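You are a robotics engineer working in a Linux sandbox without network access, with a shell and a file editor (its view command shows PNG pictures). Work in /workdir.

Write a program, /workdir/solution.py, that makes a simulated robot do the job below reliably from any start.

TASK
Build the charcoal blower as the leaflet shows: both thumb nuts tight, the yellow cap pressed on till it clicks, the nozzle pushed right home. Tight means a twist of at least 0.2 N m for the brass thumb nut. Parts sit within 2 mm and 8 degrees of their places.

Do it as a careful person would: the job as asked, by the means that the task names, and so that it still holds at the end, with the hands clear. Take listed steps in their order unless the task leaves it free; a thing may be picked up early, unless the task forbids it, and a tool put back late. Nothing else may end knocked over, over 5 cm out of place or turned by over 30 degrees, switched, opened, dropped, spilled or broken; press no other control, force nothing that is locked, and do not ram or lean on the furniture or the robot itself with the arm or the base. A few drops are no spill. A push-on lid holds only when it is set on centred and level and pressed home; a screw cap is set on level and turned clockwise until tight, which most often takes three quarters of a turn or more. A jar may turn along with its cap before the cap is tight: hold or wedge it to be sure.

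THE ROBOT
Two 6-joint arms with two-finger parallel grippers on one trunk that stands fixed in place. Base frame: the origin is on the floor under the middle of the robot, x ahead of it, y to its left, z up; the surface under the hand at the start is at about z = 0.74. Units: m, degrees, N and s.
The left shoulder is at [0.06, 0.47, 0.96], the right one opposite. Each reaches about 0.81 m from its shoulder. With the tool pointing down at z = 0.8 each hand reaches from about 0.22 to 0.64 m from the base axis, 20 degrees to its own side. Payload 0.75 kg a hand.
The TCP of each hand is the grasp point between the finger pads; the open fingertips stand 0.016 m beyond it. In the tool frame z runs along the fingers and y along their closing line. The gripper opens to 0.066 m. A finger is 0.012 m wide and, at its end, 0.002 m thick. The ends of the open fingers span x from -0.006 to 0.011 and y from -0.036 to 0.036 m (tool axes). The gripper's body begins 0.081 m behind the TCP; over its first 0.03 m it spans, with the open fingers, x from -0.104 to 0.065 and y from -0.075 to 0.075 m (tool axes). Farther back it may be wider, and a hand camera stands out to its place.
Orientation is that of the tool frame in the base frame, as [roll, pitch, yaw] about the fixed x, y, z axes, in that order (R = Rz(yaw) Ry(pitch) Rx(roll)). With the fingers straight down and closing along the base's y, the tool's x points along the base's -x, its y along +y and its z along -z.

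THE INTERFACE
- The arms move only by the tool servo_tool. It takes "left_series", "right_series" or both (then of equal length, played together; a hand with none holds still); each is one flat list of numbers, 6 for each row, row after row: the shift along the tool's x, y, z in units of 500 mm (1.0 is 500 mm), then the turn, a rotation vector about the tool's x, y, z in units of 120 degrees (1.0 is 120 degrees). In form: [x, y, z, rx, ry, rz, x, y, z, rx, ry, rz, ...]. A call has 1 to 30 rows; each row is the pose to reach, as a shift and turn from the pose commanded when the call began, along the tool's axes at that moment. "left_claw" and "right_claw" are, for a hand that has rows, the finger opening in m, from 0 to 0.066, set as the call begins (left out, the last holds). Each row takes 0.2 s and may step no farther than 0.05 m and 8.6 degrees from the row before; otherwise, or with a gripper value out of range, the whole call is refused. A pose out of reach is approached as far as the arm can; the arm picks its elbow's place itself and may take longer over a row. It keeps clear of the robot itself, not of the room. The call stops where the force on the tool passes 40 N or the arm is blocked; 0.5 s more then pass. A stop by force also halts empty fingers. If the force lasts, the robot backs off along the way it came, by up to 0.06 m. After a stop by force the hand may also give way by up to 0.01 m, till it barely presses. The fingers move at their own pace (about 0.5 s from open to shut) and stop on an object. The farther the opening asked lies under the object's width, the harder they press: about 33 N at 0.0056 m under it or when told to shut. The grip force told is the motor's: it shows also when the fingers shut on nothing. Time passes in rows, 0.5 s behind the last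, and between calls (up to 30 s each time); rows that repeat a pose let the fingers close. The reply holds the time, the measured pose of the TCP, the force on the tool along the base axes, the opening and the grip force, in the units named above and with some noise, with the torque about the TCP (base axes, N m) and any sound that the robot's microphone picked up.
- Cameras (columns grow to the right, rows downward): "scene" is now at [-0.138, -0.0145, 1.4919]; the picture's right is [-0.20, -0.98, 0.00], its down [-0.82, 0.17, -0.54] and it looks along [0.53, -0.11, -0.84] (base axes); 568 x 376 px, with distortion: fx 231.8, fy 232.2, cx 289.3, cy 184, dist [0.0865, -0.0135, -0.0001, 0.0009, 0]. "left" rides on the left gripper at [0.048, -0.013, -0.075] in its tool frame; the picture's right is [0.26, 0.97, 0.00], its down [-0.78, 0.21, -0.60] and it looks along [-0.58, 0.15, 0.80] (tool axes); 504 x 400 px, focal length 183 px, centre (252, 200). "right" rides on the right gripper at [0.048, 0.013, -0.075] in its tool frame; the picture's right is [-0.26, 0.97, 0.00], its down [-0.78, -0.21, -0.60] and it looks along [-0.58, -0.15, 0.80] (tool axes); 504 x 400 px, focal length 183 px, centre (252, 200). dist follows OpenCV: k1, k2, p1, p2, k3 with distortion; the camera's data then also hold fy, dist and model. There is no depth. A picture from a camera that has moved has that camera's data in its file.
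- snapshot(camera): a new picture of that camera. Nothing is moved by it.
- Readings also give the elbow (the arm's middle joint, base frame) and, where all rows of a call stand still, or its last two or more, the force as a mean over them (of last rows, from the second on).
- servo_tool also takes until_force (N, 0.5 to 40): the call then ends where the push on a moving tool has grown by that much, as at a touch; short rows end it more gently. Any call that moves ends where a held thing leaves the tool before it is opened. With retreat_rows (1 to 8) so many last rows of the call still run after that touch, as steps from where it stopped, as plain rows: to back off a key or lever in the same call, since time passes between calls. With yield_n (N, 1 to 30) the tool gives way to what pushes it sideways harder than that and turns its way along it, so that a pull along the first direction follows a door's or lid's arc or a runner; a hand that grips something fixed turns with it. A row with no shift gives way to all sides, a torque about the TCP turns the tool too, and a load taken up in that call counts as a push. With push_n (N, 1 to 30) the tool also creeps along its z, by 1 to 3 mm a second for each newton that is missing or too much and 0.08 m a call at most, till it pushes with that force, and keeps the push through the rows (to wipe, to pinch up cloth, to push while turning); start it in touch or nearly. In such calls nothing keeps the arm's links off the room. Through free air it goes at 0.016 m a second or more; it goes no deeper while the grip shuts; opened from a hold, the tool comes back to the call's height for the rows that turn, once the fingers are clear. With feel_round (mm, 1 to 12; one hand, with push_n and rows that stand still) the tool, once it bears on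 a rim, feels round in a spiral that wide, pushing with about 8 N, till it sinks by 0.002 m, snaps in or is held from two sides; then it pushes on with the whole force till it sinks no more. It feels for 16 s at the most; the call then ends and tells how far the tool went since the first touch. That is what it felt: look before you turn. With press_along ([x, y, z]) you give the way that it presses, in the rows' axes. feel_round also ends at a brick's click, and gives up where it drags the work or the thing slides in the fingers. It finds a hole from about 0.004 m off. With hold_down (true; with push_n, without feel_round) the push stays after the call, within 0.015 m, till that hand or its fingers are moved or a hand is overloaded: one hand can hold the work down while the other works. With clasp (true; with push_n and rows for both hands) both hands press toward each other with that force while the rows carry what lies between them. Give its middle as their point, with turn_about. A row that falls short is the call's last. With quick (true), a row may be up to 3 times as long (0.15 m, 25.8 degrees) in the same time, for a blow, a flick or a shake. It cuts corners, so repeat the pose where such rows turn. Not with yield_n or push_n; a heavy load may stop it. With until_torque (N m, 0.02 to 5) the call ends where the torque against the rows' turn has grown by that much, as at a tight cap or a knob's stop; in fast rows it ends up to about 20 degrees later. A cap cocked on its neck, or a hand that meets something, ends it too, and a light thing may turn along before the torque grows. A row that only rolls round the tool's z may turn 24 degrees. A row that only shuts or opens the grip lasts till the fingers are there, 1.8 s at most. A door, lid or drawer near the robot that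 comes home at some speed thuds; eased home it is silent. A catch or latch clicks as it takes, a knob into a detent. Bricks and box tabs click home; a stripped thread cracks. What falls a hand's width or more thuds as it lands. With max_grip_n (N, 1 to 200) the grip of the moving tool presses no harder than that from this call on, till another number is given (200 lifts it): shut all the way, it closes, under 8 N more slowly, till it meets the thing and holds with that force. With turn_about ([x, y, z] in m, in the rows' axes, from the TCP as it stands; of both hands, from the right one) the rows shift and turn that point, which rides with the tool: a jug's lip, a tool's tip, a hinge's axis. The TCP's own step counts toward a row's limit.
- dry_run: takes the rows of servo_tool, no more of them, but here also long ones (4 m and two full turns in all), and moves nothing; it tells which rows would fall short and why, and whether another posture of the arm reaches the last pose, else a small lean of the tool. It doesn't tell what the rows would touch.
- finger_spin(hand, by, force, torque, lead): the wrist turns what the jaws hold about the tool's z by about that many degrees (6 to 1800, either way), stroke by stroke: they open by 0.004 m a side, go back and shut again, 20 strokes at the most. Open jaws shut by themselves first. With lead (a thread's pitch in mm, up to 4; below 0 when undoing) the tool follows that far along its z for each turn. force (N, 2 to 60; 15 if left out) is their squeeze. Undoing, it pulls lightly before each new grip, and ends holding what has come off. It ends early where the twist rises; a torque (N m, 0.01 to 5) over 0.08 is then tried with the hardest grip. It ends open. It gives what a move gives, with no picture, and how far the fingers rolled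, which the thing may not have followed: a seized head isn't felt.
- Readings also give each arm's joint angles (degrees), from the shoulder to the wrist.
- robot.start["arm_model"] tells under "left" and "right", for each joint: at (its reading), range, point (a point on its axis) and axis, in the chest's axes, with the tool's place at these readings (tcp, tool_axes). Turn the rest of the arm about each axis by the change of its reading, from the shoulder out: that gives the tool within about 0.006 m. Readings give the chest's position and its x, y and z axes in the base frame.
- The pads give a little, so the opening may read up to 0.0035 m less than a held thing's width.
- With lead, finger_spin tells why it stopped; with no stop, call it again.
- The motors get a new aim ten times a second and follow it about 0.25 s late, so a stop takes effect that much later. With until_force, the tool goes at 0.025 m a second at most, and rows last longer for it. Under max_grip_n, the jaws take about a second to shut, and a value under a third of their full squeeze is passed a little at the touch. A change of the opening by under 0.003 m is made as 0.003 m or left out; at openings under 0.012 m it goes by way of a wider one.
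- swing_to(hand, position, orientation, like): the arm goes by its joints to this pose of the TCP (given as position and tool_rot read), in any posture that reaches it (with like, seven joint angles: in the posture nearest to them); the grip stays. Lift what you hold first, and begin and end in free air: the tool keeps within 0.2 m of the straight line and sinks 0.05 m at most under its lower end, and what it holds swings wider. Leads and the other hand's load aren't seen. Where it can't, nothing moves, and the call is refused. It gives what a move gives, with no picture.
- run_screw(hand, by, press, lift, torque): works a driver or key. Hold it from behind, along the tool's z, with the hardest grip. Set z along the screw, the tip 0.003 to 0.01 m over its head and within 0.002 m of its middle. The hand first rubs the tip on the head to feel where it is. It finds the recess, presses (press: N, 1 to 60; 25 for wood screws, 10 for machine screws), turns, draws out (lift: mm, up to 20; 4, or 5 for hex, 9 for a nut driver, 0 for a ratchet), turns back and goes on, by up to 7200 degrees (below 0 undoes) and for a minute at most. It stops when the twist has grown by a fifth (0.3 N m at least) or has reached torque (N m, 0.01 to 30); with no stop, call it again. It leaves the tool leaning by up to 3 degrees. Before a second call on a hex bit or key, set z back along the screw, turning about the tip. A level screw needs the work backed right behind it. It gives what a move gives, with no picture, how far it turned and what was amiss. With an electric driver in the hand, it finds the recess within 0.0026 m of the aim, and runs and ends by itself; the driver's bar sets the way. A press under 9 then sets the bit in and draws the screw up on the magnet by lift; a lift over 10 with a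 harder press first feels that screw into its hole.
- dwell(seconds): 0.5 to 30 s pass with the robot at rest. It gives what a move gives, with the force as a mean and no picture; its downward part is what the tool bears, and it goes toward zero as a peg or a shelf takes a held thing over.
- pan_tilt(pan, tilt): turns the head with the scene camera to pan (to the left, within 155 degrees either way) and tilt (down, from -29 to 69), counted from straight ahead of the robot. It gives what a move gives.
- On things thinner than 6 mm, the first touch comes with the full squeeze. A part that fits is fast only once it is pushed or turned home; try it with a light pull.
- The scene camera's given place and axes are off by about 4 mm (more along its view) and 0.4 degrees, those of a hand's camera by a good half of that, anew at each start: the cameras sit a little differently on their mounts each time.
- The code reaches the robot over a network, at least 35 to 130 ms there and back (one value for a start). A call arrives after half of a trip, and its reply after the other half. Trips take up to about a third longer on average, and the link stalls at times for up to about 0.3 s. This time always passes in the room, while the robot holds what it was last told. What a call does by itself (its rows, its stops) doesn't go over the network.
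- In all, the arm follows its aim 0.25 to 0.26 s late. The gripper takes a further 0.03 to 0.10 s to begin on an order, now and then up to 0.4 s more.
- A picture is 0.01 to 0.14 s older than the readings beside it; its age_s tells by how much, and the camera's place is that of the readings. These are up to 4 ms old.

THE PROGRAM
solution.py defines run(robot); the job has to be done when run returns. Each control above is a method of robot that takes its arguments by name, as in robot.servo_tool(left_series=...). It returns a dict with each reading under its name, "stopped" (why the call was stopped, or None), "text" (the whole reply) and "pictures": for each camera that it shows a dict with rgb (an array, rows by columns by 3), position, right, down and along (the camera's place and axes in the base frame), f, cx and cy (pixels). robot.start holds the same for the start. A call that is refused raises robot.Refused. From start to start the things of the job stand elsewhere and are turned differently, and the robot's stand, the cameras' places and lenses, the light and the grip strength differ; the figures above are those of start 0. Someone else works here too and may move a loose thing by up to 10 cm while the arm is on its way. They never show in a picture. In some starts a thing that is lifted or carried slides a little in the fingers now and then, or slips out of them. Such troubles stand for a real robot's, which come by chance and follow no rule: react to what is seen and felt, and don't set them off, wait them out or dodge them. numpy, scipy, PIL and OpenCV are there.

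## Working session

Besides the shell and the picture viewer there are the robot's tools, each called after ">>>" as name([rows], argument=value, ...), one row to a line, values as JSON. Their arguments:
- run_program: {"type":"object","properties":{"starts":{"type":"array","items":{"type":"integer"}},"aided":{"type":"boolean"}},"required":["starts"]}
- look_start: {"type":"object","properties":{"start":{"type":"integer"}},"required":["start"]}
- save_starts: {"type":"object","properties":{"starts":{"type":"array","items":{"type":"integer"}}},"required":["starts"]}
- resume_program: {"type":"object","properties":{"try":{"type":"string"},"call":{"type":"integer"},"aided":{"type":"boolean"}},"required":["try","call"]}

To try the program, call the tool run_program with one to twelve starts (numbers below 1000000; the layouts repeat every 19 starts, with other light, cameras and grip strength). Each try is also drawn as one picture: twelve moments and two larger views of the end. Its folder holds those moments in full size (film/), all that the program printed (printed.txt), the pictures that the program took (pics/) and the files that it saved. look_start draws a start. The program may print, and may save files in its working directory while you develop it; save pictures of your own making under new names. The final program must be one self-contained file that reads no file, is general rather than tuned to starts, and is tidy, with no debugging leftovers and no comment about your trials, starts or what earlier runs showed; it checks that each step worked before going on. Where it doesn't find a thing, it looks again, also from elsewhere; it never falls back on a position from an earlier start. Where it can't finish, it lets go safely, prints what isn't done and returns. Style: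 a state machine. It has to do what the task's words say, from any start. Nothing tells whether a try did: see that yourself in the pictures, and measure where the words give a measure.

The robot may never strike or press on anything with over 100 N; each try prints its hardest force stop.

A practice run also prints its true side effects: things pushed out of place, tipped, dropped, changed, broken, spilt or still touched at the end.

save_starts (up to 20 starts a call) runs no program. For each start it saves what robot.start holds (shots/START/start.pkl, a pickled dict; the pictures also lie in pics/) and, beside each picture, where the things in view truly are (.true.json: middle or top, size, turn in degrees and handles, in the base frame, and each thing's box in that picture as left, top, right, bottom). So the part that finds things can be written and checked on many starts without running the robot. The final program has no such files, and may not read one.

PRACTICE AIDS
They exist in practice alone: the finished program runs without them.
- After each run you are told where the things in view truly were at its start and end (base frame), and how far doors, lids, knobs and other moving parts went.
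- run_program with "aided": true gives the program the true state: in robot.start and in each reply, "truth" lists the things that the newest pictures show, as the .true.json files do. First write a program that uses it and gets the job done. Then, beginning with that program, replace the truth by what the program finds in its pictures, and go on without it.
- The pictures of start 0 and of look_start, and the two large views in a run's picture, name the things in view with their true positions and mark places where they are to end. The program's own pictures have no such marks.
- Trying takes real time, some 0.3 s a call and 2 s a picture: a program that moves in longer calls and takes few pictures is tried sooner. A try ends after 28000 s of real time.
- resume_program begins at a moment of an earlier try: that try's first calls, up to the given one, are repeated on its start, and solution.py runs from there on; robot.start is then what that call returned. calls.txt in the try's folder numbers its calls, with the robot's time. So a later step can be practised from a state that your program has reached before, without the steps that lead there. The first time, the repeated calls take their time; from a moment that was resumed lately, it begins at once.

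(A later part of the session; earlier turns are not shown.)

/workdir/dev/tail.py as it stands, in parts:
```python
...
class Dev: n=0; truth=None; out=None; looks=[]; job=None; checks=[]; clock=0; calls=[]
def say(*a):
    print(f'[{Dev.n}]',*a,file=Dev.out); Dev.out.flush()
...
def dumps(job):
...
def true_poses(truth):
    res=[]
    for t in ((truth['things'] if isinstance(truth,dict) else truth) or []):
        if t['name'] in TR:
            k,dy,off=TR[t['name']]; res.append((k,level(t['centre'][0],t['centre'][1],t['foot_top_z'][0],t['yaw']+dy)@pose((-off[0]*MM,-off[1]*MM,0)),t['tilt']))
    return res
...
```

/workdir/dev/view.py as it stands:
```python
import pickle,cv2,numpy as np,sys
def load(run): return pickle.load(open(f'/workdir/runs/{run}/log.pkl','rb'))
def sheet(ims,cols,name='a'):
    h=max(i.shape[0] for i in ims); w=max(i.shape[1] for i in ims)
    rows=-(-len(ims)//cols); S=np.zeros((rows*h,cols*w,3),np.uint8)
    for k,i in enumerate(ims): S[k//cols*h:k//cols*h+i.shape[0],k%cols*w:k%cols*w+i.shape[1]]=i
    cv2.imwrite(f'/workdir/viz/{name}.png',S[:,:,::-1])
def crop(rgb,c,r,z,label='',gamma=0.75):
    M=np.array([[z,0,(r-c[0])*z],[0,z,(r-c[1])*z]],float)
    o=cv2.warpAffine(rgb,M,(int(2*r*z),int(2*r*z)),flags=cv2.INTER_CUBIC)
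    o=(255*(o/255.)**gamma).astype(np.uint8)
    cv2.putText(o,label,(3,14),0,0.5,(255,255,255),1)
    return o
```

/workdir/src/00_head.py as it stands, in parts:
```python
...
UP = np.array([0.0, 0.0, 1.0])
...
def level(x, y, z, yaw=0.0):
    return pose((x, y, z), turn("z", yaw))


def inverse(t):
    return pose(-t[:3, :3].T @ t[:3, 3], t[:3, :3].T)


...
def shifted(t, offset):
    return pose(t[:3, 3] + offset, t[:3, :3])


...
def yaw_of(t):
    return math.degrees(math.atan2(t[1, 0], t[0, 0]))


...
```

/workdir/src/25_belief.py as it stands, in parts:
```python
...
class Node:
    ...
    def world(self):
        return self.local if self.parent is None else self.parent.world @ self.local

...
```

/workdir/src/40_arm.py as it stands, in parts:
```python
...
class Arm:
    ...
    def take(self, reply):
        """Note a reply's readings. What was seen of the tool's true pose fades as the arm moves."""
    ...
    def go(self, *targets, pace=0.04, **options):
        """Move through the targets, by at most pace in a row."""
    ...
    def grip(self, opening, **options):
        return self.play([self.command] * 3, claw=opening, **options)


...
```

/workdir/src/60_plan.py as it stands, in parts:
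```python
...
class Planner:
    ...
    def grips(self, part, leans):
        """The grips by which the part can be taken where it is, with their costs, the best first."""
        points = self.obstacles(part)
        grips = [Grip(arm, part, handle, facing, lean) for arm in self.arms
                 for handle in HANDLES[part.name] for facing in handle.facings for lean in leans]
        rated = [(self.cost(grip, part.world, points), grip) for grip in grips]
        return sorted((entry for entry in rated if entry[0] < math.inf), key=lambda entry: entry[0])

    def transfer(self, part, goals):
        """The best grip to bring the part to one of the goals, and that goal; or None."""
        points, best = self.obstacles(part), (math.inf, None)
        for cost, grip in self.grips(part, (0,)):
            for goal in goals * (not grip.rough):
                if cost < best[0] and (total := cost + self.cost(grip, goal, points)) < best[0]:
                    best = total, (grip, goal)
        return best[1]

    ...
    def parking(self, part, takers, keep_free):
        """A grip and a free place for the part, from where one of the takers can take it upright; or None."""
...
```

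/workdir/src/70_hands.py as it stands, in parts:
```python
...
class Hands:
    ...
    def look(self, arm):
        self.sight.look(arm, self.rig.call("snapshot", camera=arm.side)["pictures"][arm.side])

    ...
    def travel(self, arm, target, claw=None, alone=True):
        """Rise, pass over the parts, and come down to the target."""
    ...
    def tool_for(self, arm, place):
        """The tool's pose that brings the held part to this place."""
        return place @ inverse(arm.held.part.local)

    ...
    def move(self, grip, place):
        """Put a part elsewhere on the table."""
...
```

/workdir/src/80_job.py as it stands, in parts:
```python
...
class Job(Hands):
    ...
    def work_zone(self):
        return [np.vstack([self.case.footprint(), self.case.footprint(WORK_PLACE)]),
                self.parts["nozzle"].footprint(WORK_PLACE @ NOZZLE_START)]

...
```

```bash
cd /workdir && cat src/70_hands.py src/80_job.py; cat dev/tail.py dev/mk.py
```

```text
# ---------------------------------------------------------------- handling the parts

class Setback(Exception):
    """A step didn't work as meant; the job takes stock and tries again."""


class Hands:
    """Looking, taking, carrying and putting down."""

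    def __init__(self, robot):
        self.belief = Belief()
        self.rig = Rig(robot, self.belief)
        self.sight = Sight(self.belief, self.rig.arms)
        self.parts = self.sight.parts
        self.planner = Planner(self.rig.arms, self.parts)

    def look(self, arm):
        self.sight.look(arm, self.rig.call("snapshot", camera=arm.side)["pictures"][arm.side])

    @staticmethod
    def over_table(arm, inward, reach, height, lean=0.0):
        bearing = -math.copysign(inward, arm.shoulder[1])
        return pose((*(arm.shoulder[:2] + polar(reach, bearing)), TABLE + height), pointing_down(bearing, lean))

    def rest(self, arm):
        home = self.over_table(arm, 0, 0.28, 0.22)
        if norm(arm.pose[:3, 3] - home[:3, 3]) > 0.05:
            self.travel(arm, home, alone=False)
            arm.swing(arm.aim(arm.q))

    def travel(self, arm, target, claw=None, alone=True):
        """Rise, pass over the parts, and come down to the target."""
        if alone:
            self.rest(self.rig.other(arm))
        here = arm.pose
        height = self.planner.passing_height(arm, here, target)
        reply = arm.go(at_height(here, height), at_height(target, height), target,
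                       pace=0.025 if arm.held else 0.045, claw=claw)
        if reply["stopped"]:
            raise Setback(f"the {arm.side} arm was stopped: {reply['stopped']}")

    def take(self, grip):
        arm, part = grip.arm, grip.part
        planned = part.world

        def target():
            yaw = yaw_of(part.world) - yaw_of(planned)
            return grip.turned(part.world, (0 if grip.round else wrap(yaw, part.period)) - yaw) @ grip.tool

        self.travel(arm, backed_off(target(), APPROACH), claw=OPEN)
        self.belief.loosen(part, spread(np.array([2, 2, 0]), np.array([0, 0, 3])))
        for distance, claw in ((0.03, grip.opening), (0.0, None)):
            self.look(arm)
            if not part.match or norm(part.world[:3, 3] - planned[:3, 3]) > 0.02:
                raise Setback(f"the {part.name} isn't where it was")
            arm.go(backed_off(target(), distance + 3 * MM), pace=0.012, claw=claw)
            arm.settle(backed_off(target(), distance), PAD, within=1.0 * MM)
        arm.grip(0.0)
        if not grip.width - 5 * MM < arm.gap < max(grip.width + 3 * MM, grip.rough * grip.opening):
            self.let_go(arm, grip.opening)
            raise Setback(f"the fingers missed the {part.name}")
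        arm.held = grip
        self.belief.attach(part, arm.tool)
        part.local = shifted(part.local, (0, -apply(part.local, grip.spot)[1], 0))
        self.belief.loosen(part, spread(np.array([1.0, 1.0, 0.4]), np.array([1.0, 1.0, 12 if grip.rough else 3])))

    def tool_for(self, arm, place):
        """The tool's pose that brings the held part to this place."""
        return place @ inverse(arm.held.part.local)

    def let_go(self, arm, opening):
        arm.grip(opening)
        arm.held = None
        arm.go(backed_off(arm.pose, 0.05), pace=0.015)

    def put_down(self, arm, place):
        grip, part = arm.held, arm.held.part
        arm.go(self.tool_for(arm, shifted(place, 4 * MM * UP)), pace=0.012)
        arm.go(self.tool_for(arm, shifted(place, -1.5 * MM * UP)), pace=0.003)
        self.belief.attach(part, None)
        part.local = level(*part.world[:2, 3], TABLE, yaw_of(part.world))
        self.belief.reset(part, spread(np.array([4, 4, 0.2]), np.array([0.2, 0.2, 5])))
        self.let_go(arm, grip.opening)
        self.look(arm)

    def move(self, grip, place):
        """Put a part elsewhere on the table."""
        arm = grip.arm
        self.take(grip)
        arm.go(shifted(arm.pose, 0.015 * UP), pace=0.008)
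        self.travel(arm, shifted(place @ grip.tool, 0.02 * UP))
        self.look(arm)
        self.put_down(arm, grip.turned(place, yaw_of(grip.part.world) - yaw_of(place)))

    def draw(self, grip, place):
        """Slide a part over the table."""
        arm, part = grip.arm, grip.part
        self.take(grip)
        first, last = arm.pose, place @ grip.tool
        last = at_height(last, first[2, 3])
        with arm.in_touch():
            arm.go(*(moved_by(first, twist_between(first, last) * k / 8) for k in range(1, 9)), pace=0.015)
            for _ in range(4):
                if arm.gap > grip.width / 2 and norm(twist_between(arm.pose, last)[:3]) > 4 * MM:
                    arm.lean_on(last)
        self.belief.attach(part, None)
        part.local = level(*part.world[:2, 3], TABLE, yaw_of(part.world))
        self.belief.reset(part, spread(np.array([6, 6, 0.2]), np.array([0.2, 0.2, 5])))
        self.let_go(arm, grip.opening)
        self.look(arm)

# ---------------------------------------------------------------- the job

WORK_PLACE = level(0.31, -0.01, TABLE)
SHAKEN = spread(np.array([1, 1, 0]), np.array([0, 0, 1]))
STROKE, ROLL_PAD = 250, np.array([1.5, 0.0, 12.0]) * MM
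NOZZLE_START = level(-0.04, -0.125, 0.002, -90)


class Step(NamedTuple):
    """A part goes on its base, to a seat (mm); rise is how far over the seat it first meets its pin."""
    part: str
    base: str
    seat: tuple
    rise: float
    period: float = 0


STEPS = (Step("bush", "case", (0, 0, 4.8), 54.7), Step("fan", "case", (0, 0, 14.8), 44.7),
         Step("plate", "case", (0, 0, 39.8), 16.1, 360),
         Step("nut", "case", (*STUDS[0], 43.2), 12.7), Step("other nut", "case", (*STUDS[1], 43.2), 12.7),
         Step("cream gear", "plate", (*SHORT_AXLE, 6), 21.7), Step("red gear", "plate", (*TALL_AXLE, 18.1), 31.5),
         Step("crank", "red gear", (0, 0, 8.7), 12.1, 90), Step("cap", "plate", (*TALL_AXLE, 39), 10))


class Job(Hands):
    """The state machine: each state is a method that gives the next state's name."""

    def __init__(self, robot):
        super().__init__(robot)
        self.case, self.state, self.setbacks = self.parts["case"], "begin", 0
        self.done = 0

    def run(self):
        while self.state:
            self.advance()

    def advance(self):
        try:
            self.state = getattr(self, self.state)()
        except Setback as setback:
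            print(setback)
            self.setbacks += 1
            self.state = None

    def begin(self):
        for arm in self.rig.arms:
            self.sight.look(arm, self.rig.robot.start["pictures"][arm.side])
        for arm in self.rig.arms:
            arm.swing(arm.aim(arm.joints_for(self.over_table(arm, 0, 0.28, 0.22))))
        return "survey"

    def survey(self):
        for arm in self.rig.arms:
            for inward, reach, lean in ((10, 0.24, 10), (55, 0.28, 10), (55, 0.42, 15), (30, 0.42, 15), (5, 0.40, 15),
                                        (10, 0.52, 25), (35, 0.53, 25)):
                self.travel(arm, self.over_table(arm, inward, reach, 0.16, lean))
                self.look(arm)
        return "clear_way"

    def work_zone(self):
        return [np.vstack([self.case.footprint(), self.case.footprint(WORK_PLACE)]),
                self.parts["nozzle"].footprint(WORK_PLACE @ NOZZLE_START)]

    def clear_way(self):
        zone = self.work_zone()
        for part in self.parts.values():
            if part.lying and part is not self.case and min(gap_between(z, part.footprint()) for z in zone) < 0.015:
                self.move(*self.planner.parking(part, self.rig.arms, zone))
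                return "clear_way"
        return "draw_case"

    def draw_case(self):
        self.draw(self.planner.drawing(self.case, WORK_PLACE), WORK_PLACE)
        return "fetch"

    def seats(self, step):
        base = self.parts[step.base].world @ pose(np.array(step.seat) * MM)
        return [base @ level(0, 0, 0, yaw) for yaw in np.arange(0, 360, step.period or 15)]

    def fetch(self):
        step = STEPS[self.done]
        part = self.parts[step.part]
        plan = self.planner.transfer(part, self.seats(step))
        if not plan:
            takers = [arm for arm in self.rig.arms if norm((self.seats(step)[0][:3, 3] - arm.shoulder)[:2]) < 0.575]
            self.move(*self.planner.parking(part, takers, self.work_zone()))
            return "fetch"
        self.grip, place = plan
        self.seat = inverse(self.parts[step.base].world) @ place
        self.take(self.grip)
        self.grip.arm.go(shifted(self.grip.arm.pose, 0.015 * UP), pace=0.008)
        return "line_up"

    def goal(self, height):
        """The tool's pose with the held part so high over its seat."""
        step, arm = STEPS[self.done], self.grip.arm
        place = self.parts[step.base].world @ shifted(self.seat, height * UP)
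        tool = self.tool_for(arm, place)
        if not step.period:
            tool = self.tool_for(arm, place @ level(0, 0, 0, yaw_of(place @ self.grip.tool) - yaw_of(tool)))
        return tool

    def line_up(self):
        step, arm = STEPS[self.done], self.grip.arm
        rise, point = step.rise * MM, self.grip.part.local[:3, 3]
        self.travel(arm, self.goal(rise + 0.025))
        self.belief.loosen(self.grip.part, spread(0.5, 1.0))
        self.look(arm)
        arm.go(self.goal(rise + 0.008), pace=0.008)
        self.look(arm)
        arm.settle(self.goal(rise + 0.004), point)
        self.look(arm)
        arm.settle(self.goal(rise + 0.004), point)
        return "lower"

    def offset(self):
        """Where the held part is, counted from its seat."""
        return (inverse(self.parts[STEPS[self.done].base].world @ self.seat) @ self.grip.part.world)[:3, 3]

    def lower(self):
        step, arm = STEPS[self.done], self.grip.arm
        rise = step.rise * MM
        print("hover", self.offset() / MM, rise / MM)
        arm.go(self.goal(rise - 0.008), pace=0.002)
        self.look(arm)
        print("peck", self.offset() / MM)
        if step.part == "cap":
            return None
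        if self.offset()[2] > rise - 0.003:
            return None
        if "nut" in step.part:
            self.leave(self.offset()[2])
            return "screw"
        arm.go(self.goal(-0.002), pace=0.003)
        self.look(arm)
        print("down", self.offset() / MM)
        self.leave(0)
        return "check"

    def leave(self, height):
        part, arm = self.grip.part, self.grip.arm
        self.belief.attach(part, self.parts[STEPS[self.done].base])
        part.local = level(*self.seat[:3, 3] + height * UP, yaw_of(part.local))
        self.belief.reset(part, spread(np.array([0.3, 0.3, 1.0]), np.array([0.5, 0.5, 4])))
        self.belief.loosen(self.case, SHAKEN)
        arm.grip(self.grip.opening)
        arm.held = None

    def regrip(self):
        """Wind the open hand back, centre it on the nut, and shut it."""
        arm, nut = self.grip.arm, self.grip.part
        arm.grip(self.grip.opening)
        arm.swing(arm.aim(arm.q))
        arm.roll(-STROKE / 2 - arm.q[5])
        self.belief.loosen(nut, spread(np.array([0, 0, 0.6]), 0))
        self.belief.loosen(self.case, SHAKEN)
        self.look(arm)
        target = pose(apply(nut.world, (0, 0, 7.5 * MM)), pointing_down(yaw_of(arm.pose) + 180)) @ pose(-ROLL_PAD)
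        arm.settle(target, ROLL_PAD, within=1.0 * MM)
        arm.grip(0.0)

    def screw(self):
        arm, running = self.grip.arm, []
        for _ in range(16):
            self.regrip()
            seated = arm.roll(STROKE, pace=10, until_torque=0.15)["stopped"]
            print("stroke", self.offset() / MM, arm.twist, arm.q[5])
            if seated or (running and arm.twist > np.median(running) + 0.1):
                self.regrip()
                twists = []
                while len(twists) < 20 and max(twists, default=0) < 0.35:
                    arm.roll(4, pace=2)
                    twists.append(arm.twist - np.median(running or [0.1]))
                print("twists", np.round(twists, 2))
                if max(twists) > 0.2:
                    arm.grip(self.grip.opening)
                    return "check"
            else:
                running.append(arm.twist)
        raise Setback("the nut doesn't get tight")

    def check(self):
        arm = self.grip.arm
        arm.go(backed_off(arm.pose, 0.05), pace=0.015)
        self.look(arm)
        print("check", self.offset() / MM)
        self.done += 1
        return "fetch"


def run(robot):
    Job(robot).run()

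# ======== DEV TAIL
import pickle,io,base64,zlib,time,traceback,json
np.set_printoptions(linewidth=200,suppress=True,precision=2)
TR={'blue blower case':('case',90,(6,-25)),'blower side plate':('plate',90,(-6,-7.5)),'fan wheel':('fan',0,(0,0)),'red crank gear':('red gear',0,(0,0)),'cream double gear':('cream gear',0,(0,0)),'blower crank':('crank',0,(24.5,0)),'blower nozzle':('nozzle',0,(44,0)),'brass thumb nut':('nut',0,(0,0)),'yellow crank cap':('cap',0,(0,0)),'bronze bush':('bush',0,(0,0))}
class Dev: n=0; truth=None; out=None; looks=[]; job=None; checks=[]; clock=0; calls=[]
def say(*a):
    print(f'[{Dev.n}]',*a,file=Dev.out); Dev.out.flush()
class Spy:
    def __init__(s,r): s.r=r; s.start=r.start; s.Refused=r.Refused
    def __getattr__(s,k):
        def f(**kw):
            rep=getattr(s.r,k)(**kw); Dev.n+=1
            if 'clock' in rep: Dev.clock=rep['clock']
            if k=='snapshot': Dev.truth=rep.get('truth')
            else: Dev.calls.append((Dev.n,k,{a:b for a,b in kw.items() if 'series' not in a},{a:b for a,b in rep.items() if a not in('pictures','truth')}))
            extra=[l for l in rep['text'].split('\n') if not l.startswith(('left','right','clock','chest','head','truth'))] if k!='snapshot' else []
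            if rep.get('stopped') or k not in('servo_tool','snapshot','swing_to') or 'feel_round' in kw or any(w in rep['text'] for w in('sound','heard','click','thud')): say(k,' '.join(extra)[:400])
            return rep
        return f
def dumps(job):
    b=io.BytesIO(); P=pickle.Pickler(b); shapes={id(p.shape):p.name for p in job.parts.values()}; surf={id(p.surface):p.name for p in job.parts.values()}
    def pid(o):
        if isinstance(o,type) and globals().get(o.__name__) is o and o.__module__==Job.__module__: return ('c',o.__name__)
        if o is job.rig.robot: return ('r',)
        if id(o) in shapes: return ('s',shapes[id(o)])
        if id(o) in surf: return ('u',surf[id(o)])
        if isinstance(o,Match): return ('m',)
        if o is ANY_WAY: return ('a',)
    P.persistent_id=pid; P.dump(job); return b.getvalue()
def loads(data,robot):
    U=pickle.Unpickler(io.BytesIO(data)); K={e[0]:e[1] for e in KIT}
    U.persistent_load=lambda p: globals()[p[1]] if p[0]=='c' else robot if p[0]=='r' else K[p[1]]() if p[0]=='s' else K[p[1]]().surface() if p[0]=='u' else ANY_WAY if p[0]=='a' else None
    return U.load()
def true_poses(truth):
    res=[]
    for t in ((truth['things'] if isinstance(truth,dict) else truth) or []):
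        if t['name'] in TR:
            k,dy,off=TR[t['name']]; res.append((k,level(t['centre'][0],t['centre'][1],t['foot_top_z'][0],t['yaw']+dy)@pose((-off[0]*MM,-off[1]*MM,0)),t['tilt']))
    return res
def errs(job,parts,truth):
    TP=true_poses(truth); o=[]
    for p in parts:
        c=[(T,tl) for k,T,tl in TP if k==p.name.replace('other ','')]
        if not c: o.append(p.name[:5]); continue
        T,tl=min(c,key=lambda e:norm(e[0][:3,3]-p.world[:3,3])); d=(p.world[:3,3]-T[:3,3])*1000
        o.append(f"{p.name[:5]}:{d[0]:.0f},{d[1]:.0f},{d[2]:.0f}"+(f",{wrap(yaw_of(p.world)-yaw_of(T),p.period):.0f}d" if p.period else '')+(f",t{tl}" if tl else ''))
    return ' '.join(o)
def install():
    _look=Sight.look
    def look(self,arm,picture,*a,**k):
        job=Dev.job; was={p:p.known for p in self.parts.values()}; blob=dumps(job)
        v=_look(self,arm,picture,*a,**k)
        Dev.looks.append(dict(n=Dev.n,side=arm.side,state=job.state,job=blob,args=[x.name for x in a],truth=Dev.truth,pic={k:(cv2.imencode('.png',np.asarray(x))[1] if k=='rgb' else x) for k,x in picture.items()}))
        say(' look',len(Dev.looks)-1,arm.side[0],*[('+' if p.known else '-')+p.name for p in was if was[p]!=p.known],'|',errs(job,[p for p in was if p.match and (norm(p.centre-arm.pose[:3,3])<0.13 or not was[p])],Dev.truth))
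        return v
    Sight.look=look
    _settle=Arm.settle
    def settle(self,target,point=np.zeros(3),*a,**k):
        n=Dev.n; r=_settle(self,target,point,*a,**k); d=(apply(self.pose,point)-apply(target,point))*1000
        if not r: say('  settle failed',Dev.n-n,d,np.degrees(twist_between(self.pose,target)[3:]),self.q.round())
        return r
    Arm.settle=settle
    _take=Hands.take
    def take(self,g,*a,**k):
        say('take',g.part.name,g.arm.side,'lean',g.lean,'askew',round(g.askew(g.part.world)),'rough'*g.rough,g.part.world[:2,3]); r=_take(self,g,*a,**k); say('  gap',round(g.arm.gap*1000,1),'of',round(g.width*1000,1)); return r
    Hands.take=take
def run(robot):
    Dev.out=open('out.txt','w'); Dev.looks=[]; Dev.checks=[]; Dev.calls=[]; Dev.n=0; spy=Spy(robot); Dev.truth=robot.start.get('truth'); t0=time.time(); install()
    globals()['print']=lambda *a,**k: __import__('builtins').print(*a,**k) if 'file' in k else say('>>',*a)
    if RESUME: Dev.n,data=pickle.loads(zlib.decompress(base64.b64decode(RESUME))); job=loads(data,spy)
    else: job=Job(spy)
    Dev.job=job
    try:
        if 'experiment' in globals(): experiment(job)
        while job.state:
            Dev.checks.append((Dev.n,job.state,dumps(job))); say('==',job.state,f't={Dev.clock:.0f}')
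            job.advance()
    except Exception: say(traceback.format_exc()[-1200:])
    Dev.checks.append((Dev.n,'end',dumps(job)))
    say('done real',round(time.time()-t0),'sim',round(Dev.clock),'looks',len(Dev.looks))
    pickle.dump(dict(looks=Dev.looks,checks=Dev.checks,calls=Dev.calls),open('log.pkl','wb'))
"""mk.py [final] | [RUN CALL] [-x experiment.py]"""
import sys,glob,pickle,zlib,base64
open("/workdir/solution.py","w").write("def run(robot): print(\"build failed\")\n")
a=sys.argv[1:]; src=''.join(open(f).read()+('\n' if i else '\n') for i,f in enumerate(sorted(glob.glob('/workdir/src/*.py')))).rstrip()+'\n'
if a!=['final']:
    x=''
    if '-x' in a: i=a.index('-x'); x=open(a[i+1]).read(); a=a[:i]
    r=None
    if a:
        C=pickle.load(open(f'/workdir/runs/{a[0]}/log.pkl','rb'))['checks']; n,st,d=[c for c in C if c[0]==int(a[1])][-1]; print(n,st); r=base64.b64encode(zlib.compress(pickle.dumps((n,d))))
    src+=open('/workdir/dev/tail.py').read()+f'\nRESUME={r!r}\n'+x
compile(src,'s','exec'); open('/workdir/solution.py','w').write(src)
```

```bash
cd /workdir && ls viz start0 start0/pics runs shots | head -120; cat dev/show.py dev/calls.py dev/t_plan.py dev/layouts.py; tail -30 runs/023_start13/out.txt
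```

```text
runs:
002_start1
003_start0
004_start4
005_start4
006_start4
007_start4
008_start0
008_start2
008_start6
009_start2
010_start2
011_start0
011_start2
011_start6
011_start9
012_start2
013_start13
014_start13
015_start13
016_start13
017_start13
018_start13
019_start13
020_start13
021_start0
021_start1
021_start2
021_start3
021_start4
021_start5
022_start13
023_start13

shots:
0
1
10
11
12
13
14
15
16
17
18
2
3
4
5
6
7
8
9

start0:
pics

start0/pics:
000_left.json
000_left.png
000_right.json
000_right.png
000_scene.json
000_scene.png

viz:
a.png
b.png
c.png
scenes_a.png
scenes_b.png
"""show.py RUN look... : re-run looks offline and draw the outlines"""
from lib import *
import builtins
_t=open('/workdir/dev/tail.py').read(); _run=run; exec(_t); 
def get(runname):
    return pickle.load(open(f'/workdir/runs/{runname}/log.pkl','rb'))
def redo(l,do=True):
    job=loads(l['job'],None); pic=dict(l['pic']); pic['rgb']=cv2.imdecode(pic['rgb'],1); arm=[a for a in job.rig.arms if a.side==l['side']][0]
    v=job.sight.look(arm,pic,*[job.parts[n] for n in l['args']]) if do else None
    return job,arm,pic,v
def draw(job,arm,v,focus=None,r=70,z=3,label='',dots=True):
    outs=[]
    for p in job.parts.values():
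        if p.known and dots:
            pl=inverse(arm.camera.world)@p.world
            if pl[2,3]>0.02: outs.append(Outline(v,p.shape,pl,job.sight.screens(v,p)).search(1.5))
    c=np.array([252,200.]) if focus is None else v.project(apply(inverse(arm.camera.world),focus))
    return overlay(v,outs,c,r,z,label)
if __name__=='__main__':
    a=sys.argv[1:]; opt=dict(x.split('=') for x in a if '=' in x); a=[x for x in a if '=' not in x]; L=get(a[0])['looks']; ims=[]
    for i in a[1:]:
        job,arm,pic,v=redo(L[int(i)]); f=opt.get('f'); r=float(opt.get('r',90))
        print(i,*[f'{p.name}:s{p.match.support:.2f},c{p.match.colour:.2f},h{p.match.share:.2f},u{p.match.surprise:.1f}' for p in job.parts.values() if p.match and norm(p.centre-arm.pose[:3,3])<0.13])
        if f=='all': ims.append(draw(job,arm,v,None,252,1,i,opt.get('d','1')=='1')[52:452]); continue
        focus=job.parts[f.replace('_',' ')].centre if f else apply(arm.pose,(0.004,0,0.02))
        ims.append(draw(job,arm,v,focus,r,float(opt.get('w',420))/2/r,i,opt.get('d','1')=='1'))
    sheet(ims,min(len(ims),int(opt.get('c',3))))
import pickle,sys,numpy as np
np.set_printoptions(linewidth=200,suppress=True,precision=2)
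L=pickle.load(open(f'/workdir/runs/{sys.argv[1]}/log.pkl','rb'))['calls']; h=sys.argv[2]
for n,k,kw,r in L:
    if int(sys.argv[3])<=n<=int(sys.argv[4]):
        print(n,k[:5],{a:(round(b,4) if isinstance(b,float) else b) for a,b in kw.items() if b is not None and a not in('position','orientation')},(np.array(r[h+'_position'])*1000).round(1),'F',np.round(r.get(h+'_mean force',r[h+'_ft_force']),1),'M',np.round(r[h+'_moment'],2),'gap',round(r[h+'_finger_gap']*1000,1),round(r[h+'_gripper_force']),(r['stopped'] or '')[:60])
        if len(sys.argv)>5: print(r['text'])
from layouts import *
import time
class Fake: pass
def setup(s):
    rb=Fake(); rb.start=pickle.load(open(f"/workdir/shots/{s}/start.pkl",'rb'))
    B=Belief(); R=Rig(rb,B); S=Sight(B,R.arms); P=Planner(R.arms,S.parts)
    for k,T in LAY[s][0]:
        n={'red':'red gear','cream':'cream gear'}.get(k,k)
        if S.parts[n].known: n='other nut'
        S.parts[n].local=T; S.parts[n].known=True
    return R,S,P
WORK=level(0.31,-0.01,TABLE)
for s in range(19):
    R,S,P=setup(s); case=S.parts['case']; t0=time.time(); o=[]
    way=np.vstack([case.footprint(),case.footprint(WORK)])
    noz=S.parts['nozzle'].footprint(WORK@level(-0.04,-0.125,0,-90))
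    for p in S.parts.values():
        if p is not case and min(gap_between(way,p.footprint()),gap_between(noz,p.footprint()))<0.015:
            r=P.parking(p,R.arms,[way,noz])
            o.append(p.name+(f':{r[0].arm.side[0]}{r[0].lean}{"*"*r[0].rough}' if r else ':NONE'))
            if r: p.local=r[1]
    r=P.drawing(case,WORK); o.append('case:'+(f'{r.arm.side[0]}{r.lean},{heading(r.spot):.0f}' if r else 'NONE')); case.local=WORK
    for p in S.parts.values():
        if p is not case and not [g for c,g in P.grips(p,(0,)) if not g.rough]:
            r=P.parking(p,R.arms,[noz]); o.append(p.name+(f':{r[0].arm.side[0]}{r[0].lean}{"*"*r[0].rough}' if r else ':NONE'))
    print(s,round(time.time()-t0,1),*o)
from lib import *
import json
LAY=[]
for s in range(19):
    T={}; other={}
    for c in('scene','left','right'):
        for t in json.load(open(f'/workdir/shots/{s}/pics/000_{c}.true.json'))['things']:
            if t['name'] in TR: T[(t['name'],tuple(t['centre']))]=truepose(t)
            else: other[t['name']]=t
    LAY.append((list(T.values()),other))
if __name__=='__main__':
    G={'plate':(*TALL_AXLE,0),'nozzle':(35,0,0)}
    for s,(P,o) in enumerate(LAY):
        cy=[T for k,T in P if k=='case'][0][1,3]; far=[]; mid=[]
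        for k,T in P:
            p=apply(T,np.array(G.get(k,(0,0,0)))*MM); d=min(norm(p[:2]-x[:2]) for x in SHOULDERS.values())
            if d>0.56 and k!='case': far.append(f'{k}({p[0]:.2f},{p[1]:.2f}){d:.2f}')
            if k!='case' and p[0]<0.6 and abs(p[1]-(-0.04+(cy+0.02)*np.clip((p[0]-0.32)/0.26,0,1)))<0.13: mid.append(k)
        print(s,len(P),round(cy,2),*far,'|',*mid)
    for s in(0,2,9,5):
        print({k:(t['centre'],t['size'],t['yaw'],t['tilt']) for k,t in LAY[s][1].items() if 'leaf' in k or 'manual' in k or 'body' in k}, list(LAY[s][1]))
[588]  look 0 r | case:-4,-0,1,1d plate:-3,-1,1,0d fan:-3,-1,-0,3d crank:-4,-1,1,5d,t1 cream:-4,-1,1,-5d nut:-4,-2,0 other:-2,-1,0 cap:-3,-0,1
[588] [-0.43 -0.2   2.05] [('nk cap', [0.332, 0.0, 0.829], -158.0, 0)]
[595] 2 [0.24 0.35 0.63] [-0.82, -1.3, 2.29] [('nk cap', [0.332, 0.0, 0.829], -158.0, 0)] [ 0.11 -0.73 -0.44  0.11  0.23  0.01]
[597] 5 [0.14 0.35 0.53] [-0.87, -2.58, 5.7] [('nk cap', [0.332, 0.0, 0.829], -158.0, 0)] [ 0.27 -0.02 -0.16  0.15  0.23 -0.1 ]
[598] servo_tool heard: snap
[599] 8 [ 0.25  0.65 -0.56] [2.1, 1.14, 10.14] [('nk cap', [0.332, 0.0, 0.828], -158.0, 0)] [ 0.38  0.55  0.08  0.29  0.32 -0.16]
[601] 11 [ 0.35  0.65 -0.66] [1.99, 0.75, 15.41] [('nk cap', [0.332, 0.0, 0.828], -158.0, 0)] [ 0.47  0.96  0.4   0.34  0.15 -0.15]
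[603] 14 [ 0.35  0.65 -0.66] [1.81, 0.66, 18.38] [('nk cap', [0.332, 0.0, 0.828], -158.0, 0)] [ 0.55  1.31  0.62  0.37  0.12 -0.15]
[605] 17 [ 0.45  0.55 -0.66] [2.78, 1.46, 21.43] [('nk cap', [0.332, 0.0, 0.828], -158.0, 0)] [ 0.65  1.67  0.82  0.4   0.11 -0.13]
[607] 20 [ 0.45  0.55 -0.76] [2.14, 0.47, 24.71] [('nk cap', [0.332, 0.0, 0.828], -158.0, 0)] [ 0.73  2.02  1.03  0.42  0.11 -0.13]
[609] 24 [ 0.55  0.57 -0.76] [3.54, 1.63, 28.73] [('nk cap', [0.332, 0.0, 0.828], -158.0, 0)] [ 0.86  2.56  1.2   0.43  0.23 -0.1 ]
[611] 28 [ 0.58  0.44 -0.75] [1.17, -1.76, 28.95] [('nk cap', [0.332, 0.0, 0.828], -158.0, 0)] [ 0.92  2.99  1.57  0.57  0.12 -0.18]
[613] 32 [ 0.58  0.44 -0.85] [1.75, -2.44, 33.31] [('nk cap', [0.332, 0.0, 0.828], -158.0, 0)] [ 1.03  3.45  1.85  0.69  0.1  -0.17]
[616]  look 1 r | plate:-3,-1,1,0d fan:-3,-1,-0,3d crank:-4,-1,1,5d,t1 red g:-3,-0,1,4d,t1 cream:-4,-1,1,-5d other:-2,-1,0 cap:-3,-0,1
[616] [-0.47 -0.19  0.97] [('k gear', [0.332, 0.0, 0.809], 157.0, 1), (' crank', [0.343, 0.023, 0.829], 66.0, 1), ('nk cap', [0.332, 0.0, 0.828], -158.0, 0)]
[616] done real 25 sim 921 looks 2
```

View /workdir/start0/pics/000_scene.png

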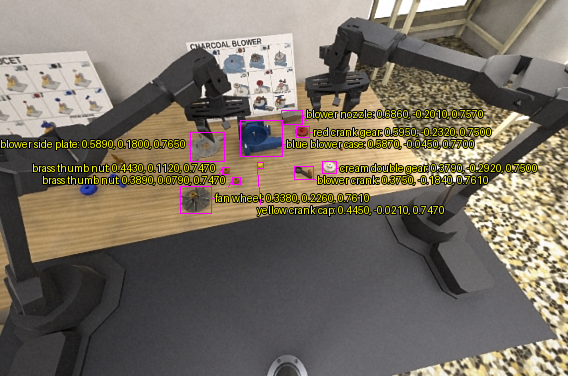

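```bash
cd /workdir && ls runs/023_start13 runs/023_start13/film | head -40; ls runs/00{2,3,4,5,6,7}* | head -80; cat dev/lib.py; cat dev/rect.py
```

```text
runs/023_start13:
calls.txt
film
film.png
log.pkl
out.txt
pics
printed.txt
solution.py

runs/023_start13/film:
00_468s.png
01_494s.png
02_521s.png
03_586s.png
04_618s.png
05_652s.png
06_688s.png
07_726s.png
08_765s.png
09_851s.png
10_897s.png
11_921s.png
runs/002_start1:
pics

runs/003_start0:
calls.txt
film
film.png
pics
printed.txt
solution.py

runs/004_start4:
calls.txt
film
film.png
log.pkl
pics
printed.txt
solution.py

runs/005_start4:
calls.txt
film
film.png
pics
printed.txt
solution.py

runs/006_start4:
calls.txt
film
film.png
log.pkl
pics
printed.txt
solution.py

runs/007_start4:
calls.txt
film
film.png
log.pkl
out.txt
pics
printed.txt
solution.py
import sys,glob,pickle; sys.path.insert(0,'/workdir/dev')
from view import *
for f in sorted(glob.glob('/workdir/src/*.py')): exec(compile(open(f).read(),f,'exec'))
np.set_printoptions(linewidth=200,suppress=True)
TR={'blue blower case':('case',90,(6,-25)),'blower side plate':('plate',90,(-6,-7.5)),'fan wheel':('fan',0,(0,0)),'red crank gear':('red',0,(0,0)),'cream double gear':('cream',0,(0,0)),'blower crank':('crank',0,(24.5,0)),'blower nozzle':('nozzle',0,(44,0)),'brass thumb nut':('nut',0,(0,0)),'yellow crank cap':('cap',0,(0,0)),'bronze bush':('bush',0,(0,0))}
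def things(t): return t['things'] if isinstance(t,dict) else t
def truepose(t):
    k,dy,off=TR[t['name']]; return k,level(t['centre'][0],t['centre'][1],t['foot_top_z'][0],t['yaw']+dy)@pose((-off[0]*MM,-off[1]*MM,0))
def camT(p):
    R=np.array([p['right'],p['down'],p['along']]).T; u,_,v=np.linalg.svd(R); return pose(p['position'],u@v)
def overlay(view,outs,c=None,r=None,z=3,label=''):
    px=np.vstack([o.pixels for o in outs]+[np.zeros((0,2))])
    if c is None: c=(px.min(0)+px.max(0))/2
    if r is None: r=(px.max(0)-px.min(0)).max()/2+8; z=z/r
    im=np.ascontiguousarray(crop(view.rgb,c,r,z,label))
    for o in outs:
        for p,w,f in zip(o.pixels,o.contrast,o.offset):
            q=((p-c+r)*z*16).round().astype(int)
            cv2.circle(im,tuple(map(int,q)),12,(0,255,0) if w>6 and abs(f)<0.7 else (255,0,255),-1,cv2.LINE_AA,4)
    return im
def plot(series,w=380,h=230,label=''):
    im=np.full((h,w,3),255,np.uint8); allv=np.concatenate([np.array(s) for s in series]); lo,hi=allv.min(0),allv.max(0)
    for s,c in zip(series,[(0,0,220),(220,0,0),(0,150,0),(0,0,0),(200,0,200)]):
        p=((np.array(s)-lo)/(hi-lo+1e-9)*[w-10,-(h-30)]+[5,h-5]).astype(np.int32); cv2.polylines(im,[p],False,c,1,cv2.LINE_AA)
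    cv2.putText(im,f'{label} x{lo[0]:.1f}..{hi[0]:.1f} y{lo[1]:.2f}..{hi[1]:.2f}',(3,14),0,0.45,(0,0,0)); return im
from mfit import *
L=load('006_start4')
def rect(name,cx,cy,z,half=10,n=240):
    g=np.linspace(-half,half,n); X,Y=np.meshgrid(cx+g,cy-g); P=np.stack([X,Y,0*X+z],-1)*MM; acc=[]
    for i,T in pickle.load(open(f'cams_{name}.pkl','rb')):
        v=View(L[i]['pic'],T,None); acc.append(v.sample(v.project(P),v.rgb.astype(np.float32)))
    m=np.median(acc,0); m=(m-m.min())/(m.max()-m.min())*255; m=np.ascontiguousarray(m.astype(np.uint8))
    for k in range(-half,half+1):
        q=int((k+half)/2/half*(n-1)); l=12 if k%5==0 else 5
        cv2.line(m,(q,n-l),(q,n),(255,0,0)); cv2.line(m,(0,q),(l,q),(255,0,0))
    cv2.circle(m,(n//2,n//2),2,(0,255,0),-1)
    cv2.putText(m,f'{cx},{cy} z{z}',(15,14),0,0.5,(255,255,0),1); return m
if __name__=='__main__':
    sheet([rect('plate',2,34,z) for z in(3,5,7,28,30,32)]+[rect('plate',33,14,z) for z in(3,16,18,48,49,50)],6)
```

View /workdir/runs/023_start13/film.png

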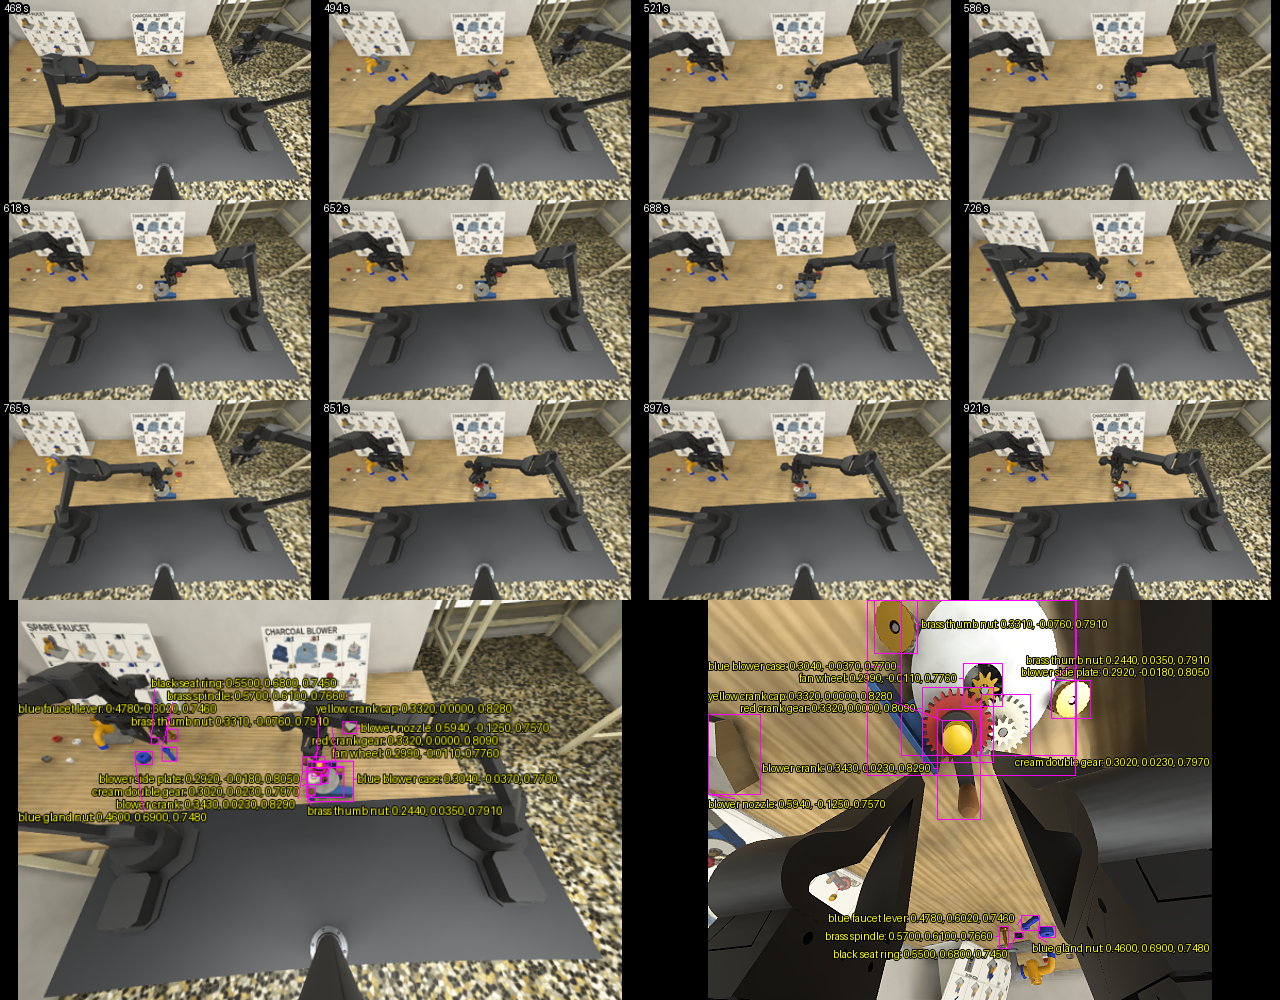

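```bash
cd /workdir && python3 - <<'E'
import re
p='src/60_plan.py'; s=open(p).read()
s=s.replace('''    def transfer(self, part, goals):''','''    def transfer(self, part, goals, leans=(0,)):''').replace("for cost, grip in self.grips(part, (0,)):\n            for goal","for cost, grip in self.grips(part, leans):\n            for goal")
open(p,'w').write(s)
E
cat > /tmp/x.py <<'E'
def ck(job,name):
    Dev.checks.append((Dev.n,name,dumps(job))); say('==',name)
def rel():
    TP={k:T for k,T,tl in true_poses(Dev.truth)}
    if 'case' in TP and 'nozzle' in TP:
        d=inverse(TP['case'])@TP['nozzle']; return np.r_[d[:3,3]*1000,yaw_of(d)], [t['tilt'] for t in Dev.truth['things'] if 'nozzle' in t['name']] if isinstance(Dev.truth,dict) else [t['tilt'] for t in Dev.truth if 'nozzle' in t['name']], np.r_[TP['case'][:2,3]*1000,yaw_of(TP['case'])]
def experiment(job):
    nozzle=job.parts['nozzle']; case=job.case; L,R=job.rig.arms
    HOME=level(-0.04,-0.085,0.002,-90)
    START=level(-0.04,-0.125,0.002,-90)
    for _ in range(3):
        plan=job.planner.transfer(nozzle,[case.world@HOME],(12,22))
        if plan: break
        job.move(*job.planner.parking(nozzle,[R],job.work_zone()))
        ck(job,'parked')
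    job.grip,place=plan; arm=job.grip.arm
    job.take(job.grip)
    arm.go(shifted(arm.pose,0.015*UP),pace=0.008)
    ck(job,'taken')
    for h in(0.05,0.02):
        job.travel(arm,job.tool_for(arm,case.world@shifted(START,h*UP)))
        job.look(arm); say(rel())
    arm.go(job.tool_for(arm,case.world@shifted(START,0.003*UP)),pace=0.006)
    job.look(arm); say(rel(), (inverse(case.world)@nozzle.world)[:3,3]*1000)
    ck(job,'lined')
E
python3 dev/mk.py 023_start13 616 -x /tmp/x.py
```

```text
616 end
```

>>> resume_program(try="023_start13", call=616, aided=true)

```text
start 13: the program ran to its end; ended at 944 s after 18 calls; force stops 0; side effects: bl nozzle is still touched; picture: runs/024_start13/film.png
truly, at the start (base frame, m): bronze bush middle [0.461, -0.238, 0.745], turned -63.0 degrees; fan wheel middle [0.39, 0.351, 0.761], turned -63.0 degrees; blower side plate middle [0.58, 0.332, 0.765], turned 83.0 degrees; cream double gear middle [0.463, 0.098, 0.75], turned 178.0 degrees; red crank gear middle [0.466, -0.165, 0.75], turned 110.0 degrees; blower crank middle [0.586, -0.276, 0.761], turned 98.0 degrees; blower nozzle middle [0.594, -0.125, 0.757], turned -141.0 degrees; brass thumb nut middle [0.434, 0.182, 0.747], turned -58.0 degrees; brass thumb nut middle [0.492, 0.223, 0.747], turned -24.0 degrees; yellow crank cap middle [0.377, -0.045, 0.747], turned 175.0 degrees; blue blower case middle [0.587, 0.055, 0.77], turned -90.0 degrees
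truly, at the end (base frame, m): fan wheel middle [0.299, -0.011, 0.776], turned -105.0 degrees; blower side plate middle [0.292, -0.018, 0.805], turned -94.0 degrees; cream double gear middle [0.302, 0.023, 0.797], turned 167.0 degrees; red crank gear middle [0.332, 0.0, 0.809], turned 157.0 degrees; blower crank middle [0.343, 0.023, 0.829], turned 66.0 degrees; blower nozzle middle [0.247, -0.176, 0.762], turned -94.0 degrees; brass thumb nut middle [0.244, 0.035, 0.791], turned -139.0 degrees; brass thumb nut middle [0.331, -0.076, 0.791], turned -114.0 degrees; yellow crank cap middle [0.332, 0.0, 0.828], turned -158.0 degrees; blue blower case middle [0.304, -0.037, 0.77], turned -95.0 degrees; blue faucet lever middle [0.478, 0.602, 0.746], turned -140.0 degrees; blue gland nut middle [0.46, 0.69, 0.748], turned -90.0 degrees; brass spindle middle [0.57, 0.61, 0.766], turned -90.0 degrees; black seat ring middle [0.55, 0.68, 0.745], turned -90.0 degrees
```

```bash
cd /workdir && cat runs/024_start13/out.txt; python3 dev/show.py 024_start13 0 1 2 3 4 f=all c=3
```

```text
[616] take nozzle right lean 22 askew 7  [ 0.63 -0.09]
[618]  look 0 r | nozzl:-3,1,0,1d
[624]  look 1 r | nozzl:-3,1,0,1d
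[627]   gap 34.0 of 35.0
[628] == taken
[630]  look 2 r | nozzl:-2,-2,2,0d,t2
[630] (array([ -35.07, -117.04,   57.  ,  -89.  ]), [2], array([300.2 , -11.57,  -5.  ]))
[632]  look 3 r | nozzl:-2,-1,0,1d
[632] (array([ -36.85, -122.27,   25.  ,  -90.  ]), [0], array([300.2 , -11.57,  -5.  ]))
[634]  look 4 r | nozzl:-2,-2,0,0d
[634] (array([ -39.44, -124.45,    5.  ,  -89.  ]), [0], array([300.2 , -11.57,  -5.  ])) [ -39.25 -124.78    4.96]
[634] == lined
[634] done real 11 sim 944 looks 5
0 nozzle:s0.73,c0.98,h0.99,u1.5
1 nozzle:s0.90,c0.96,h1.01,u0.8
2 nozzle:s0.85,c0.95,h1.00,u0.9
3 nozzle:s0.87,c0.95,h1.01,u0.5
4 nozzle:s0.85,c0.95,h1.01,u0.2
```

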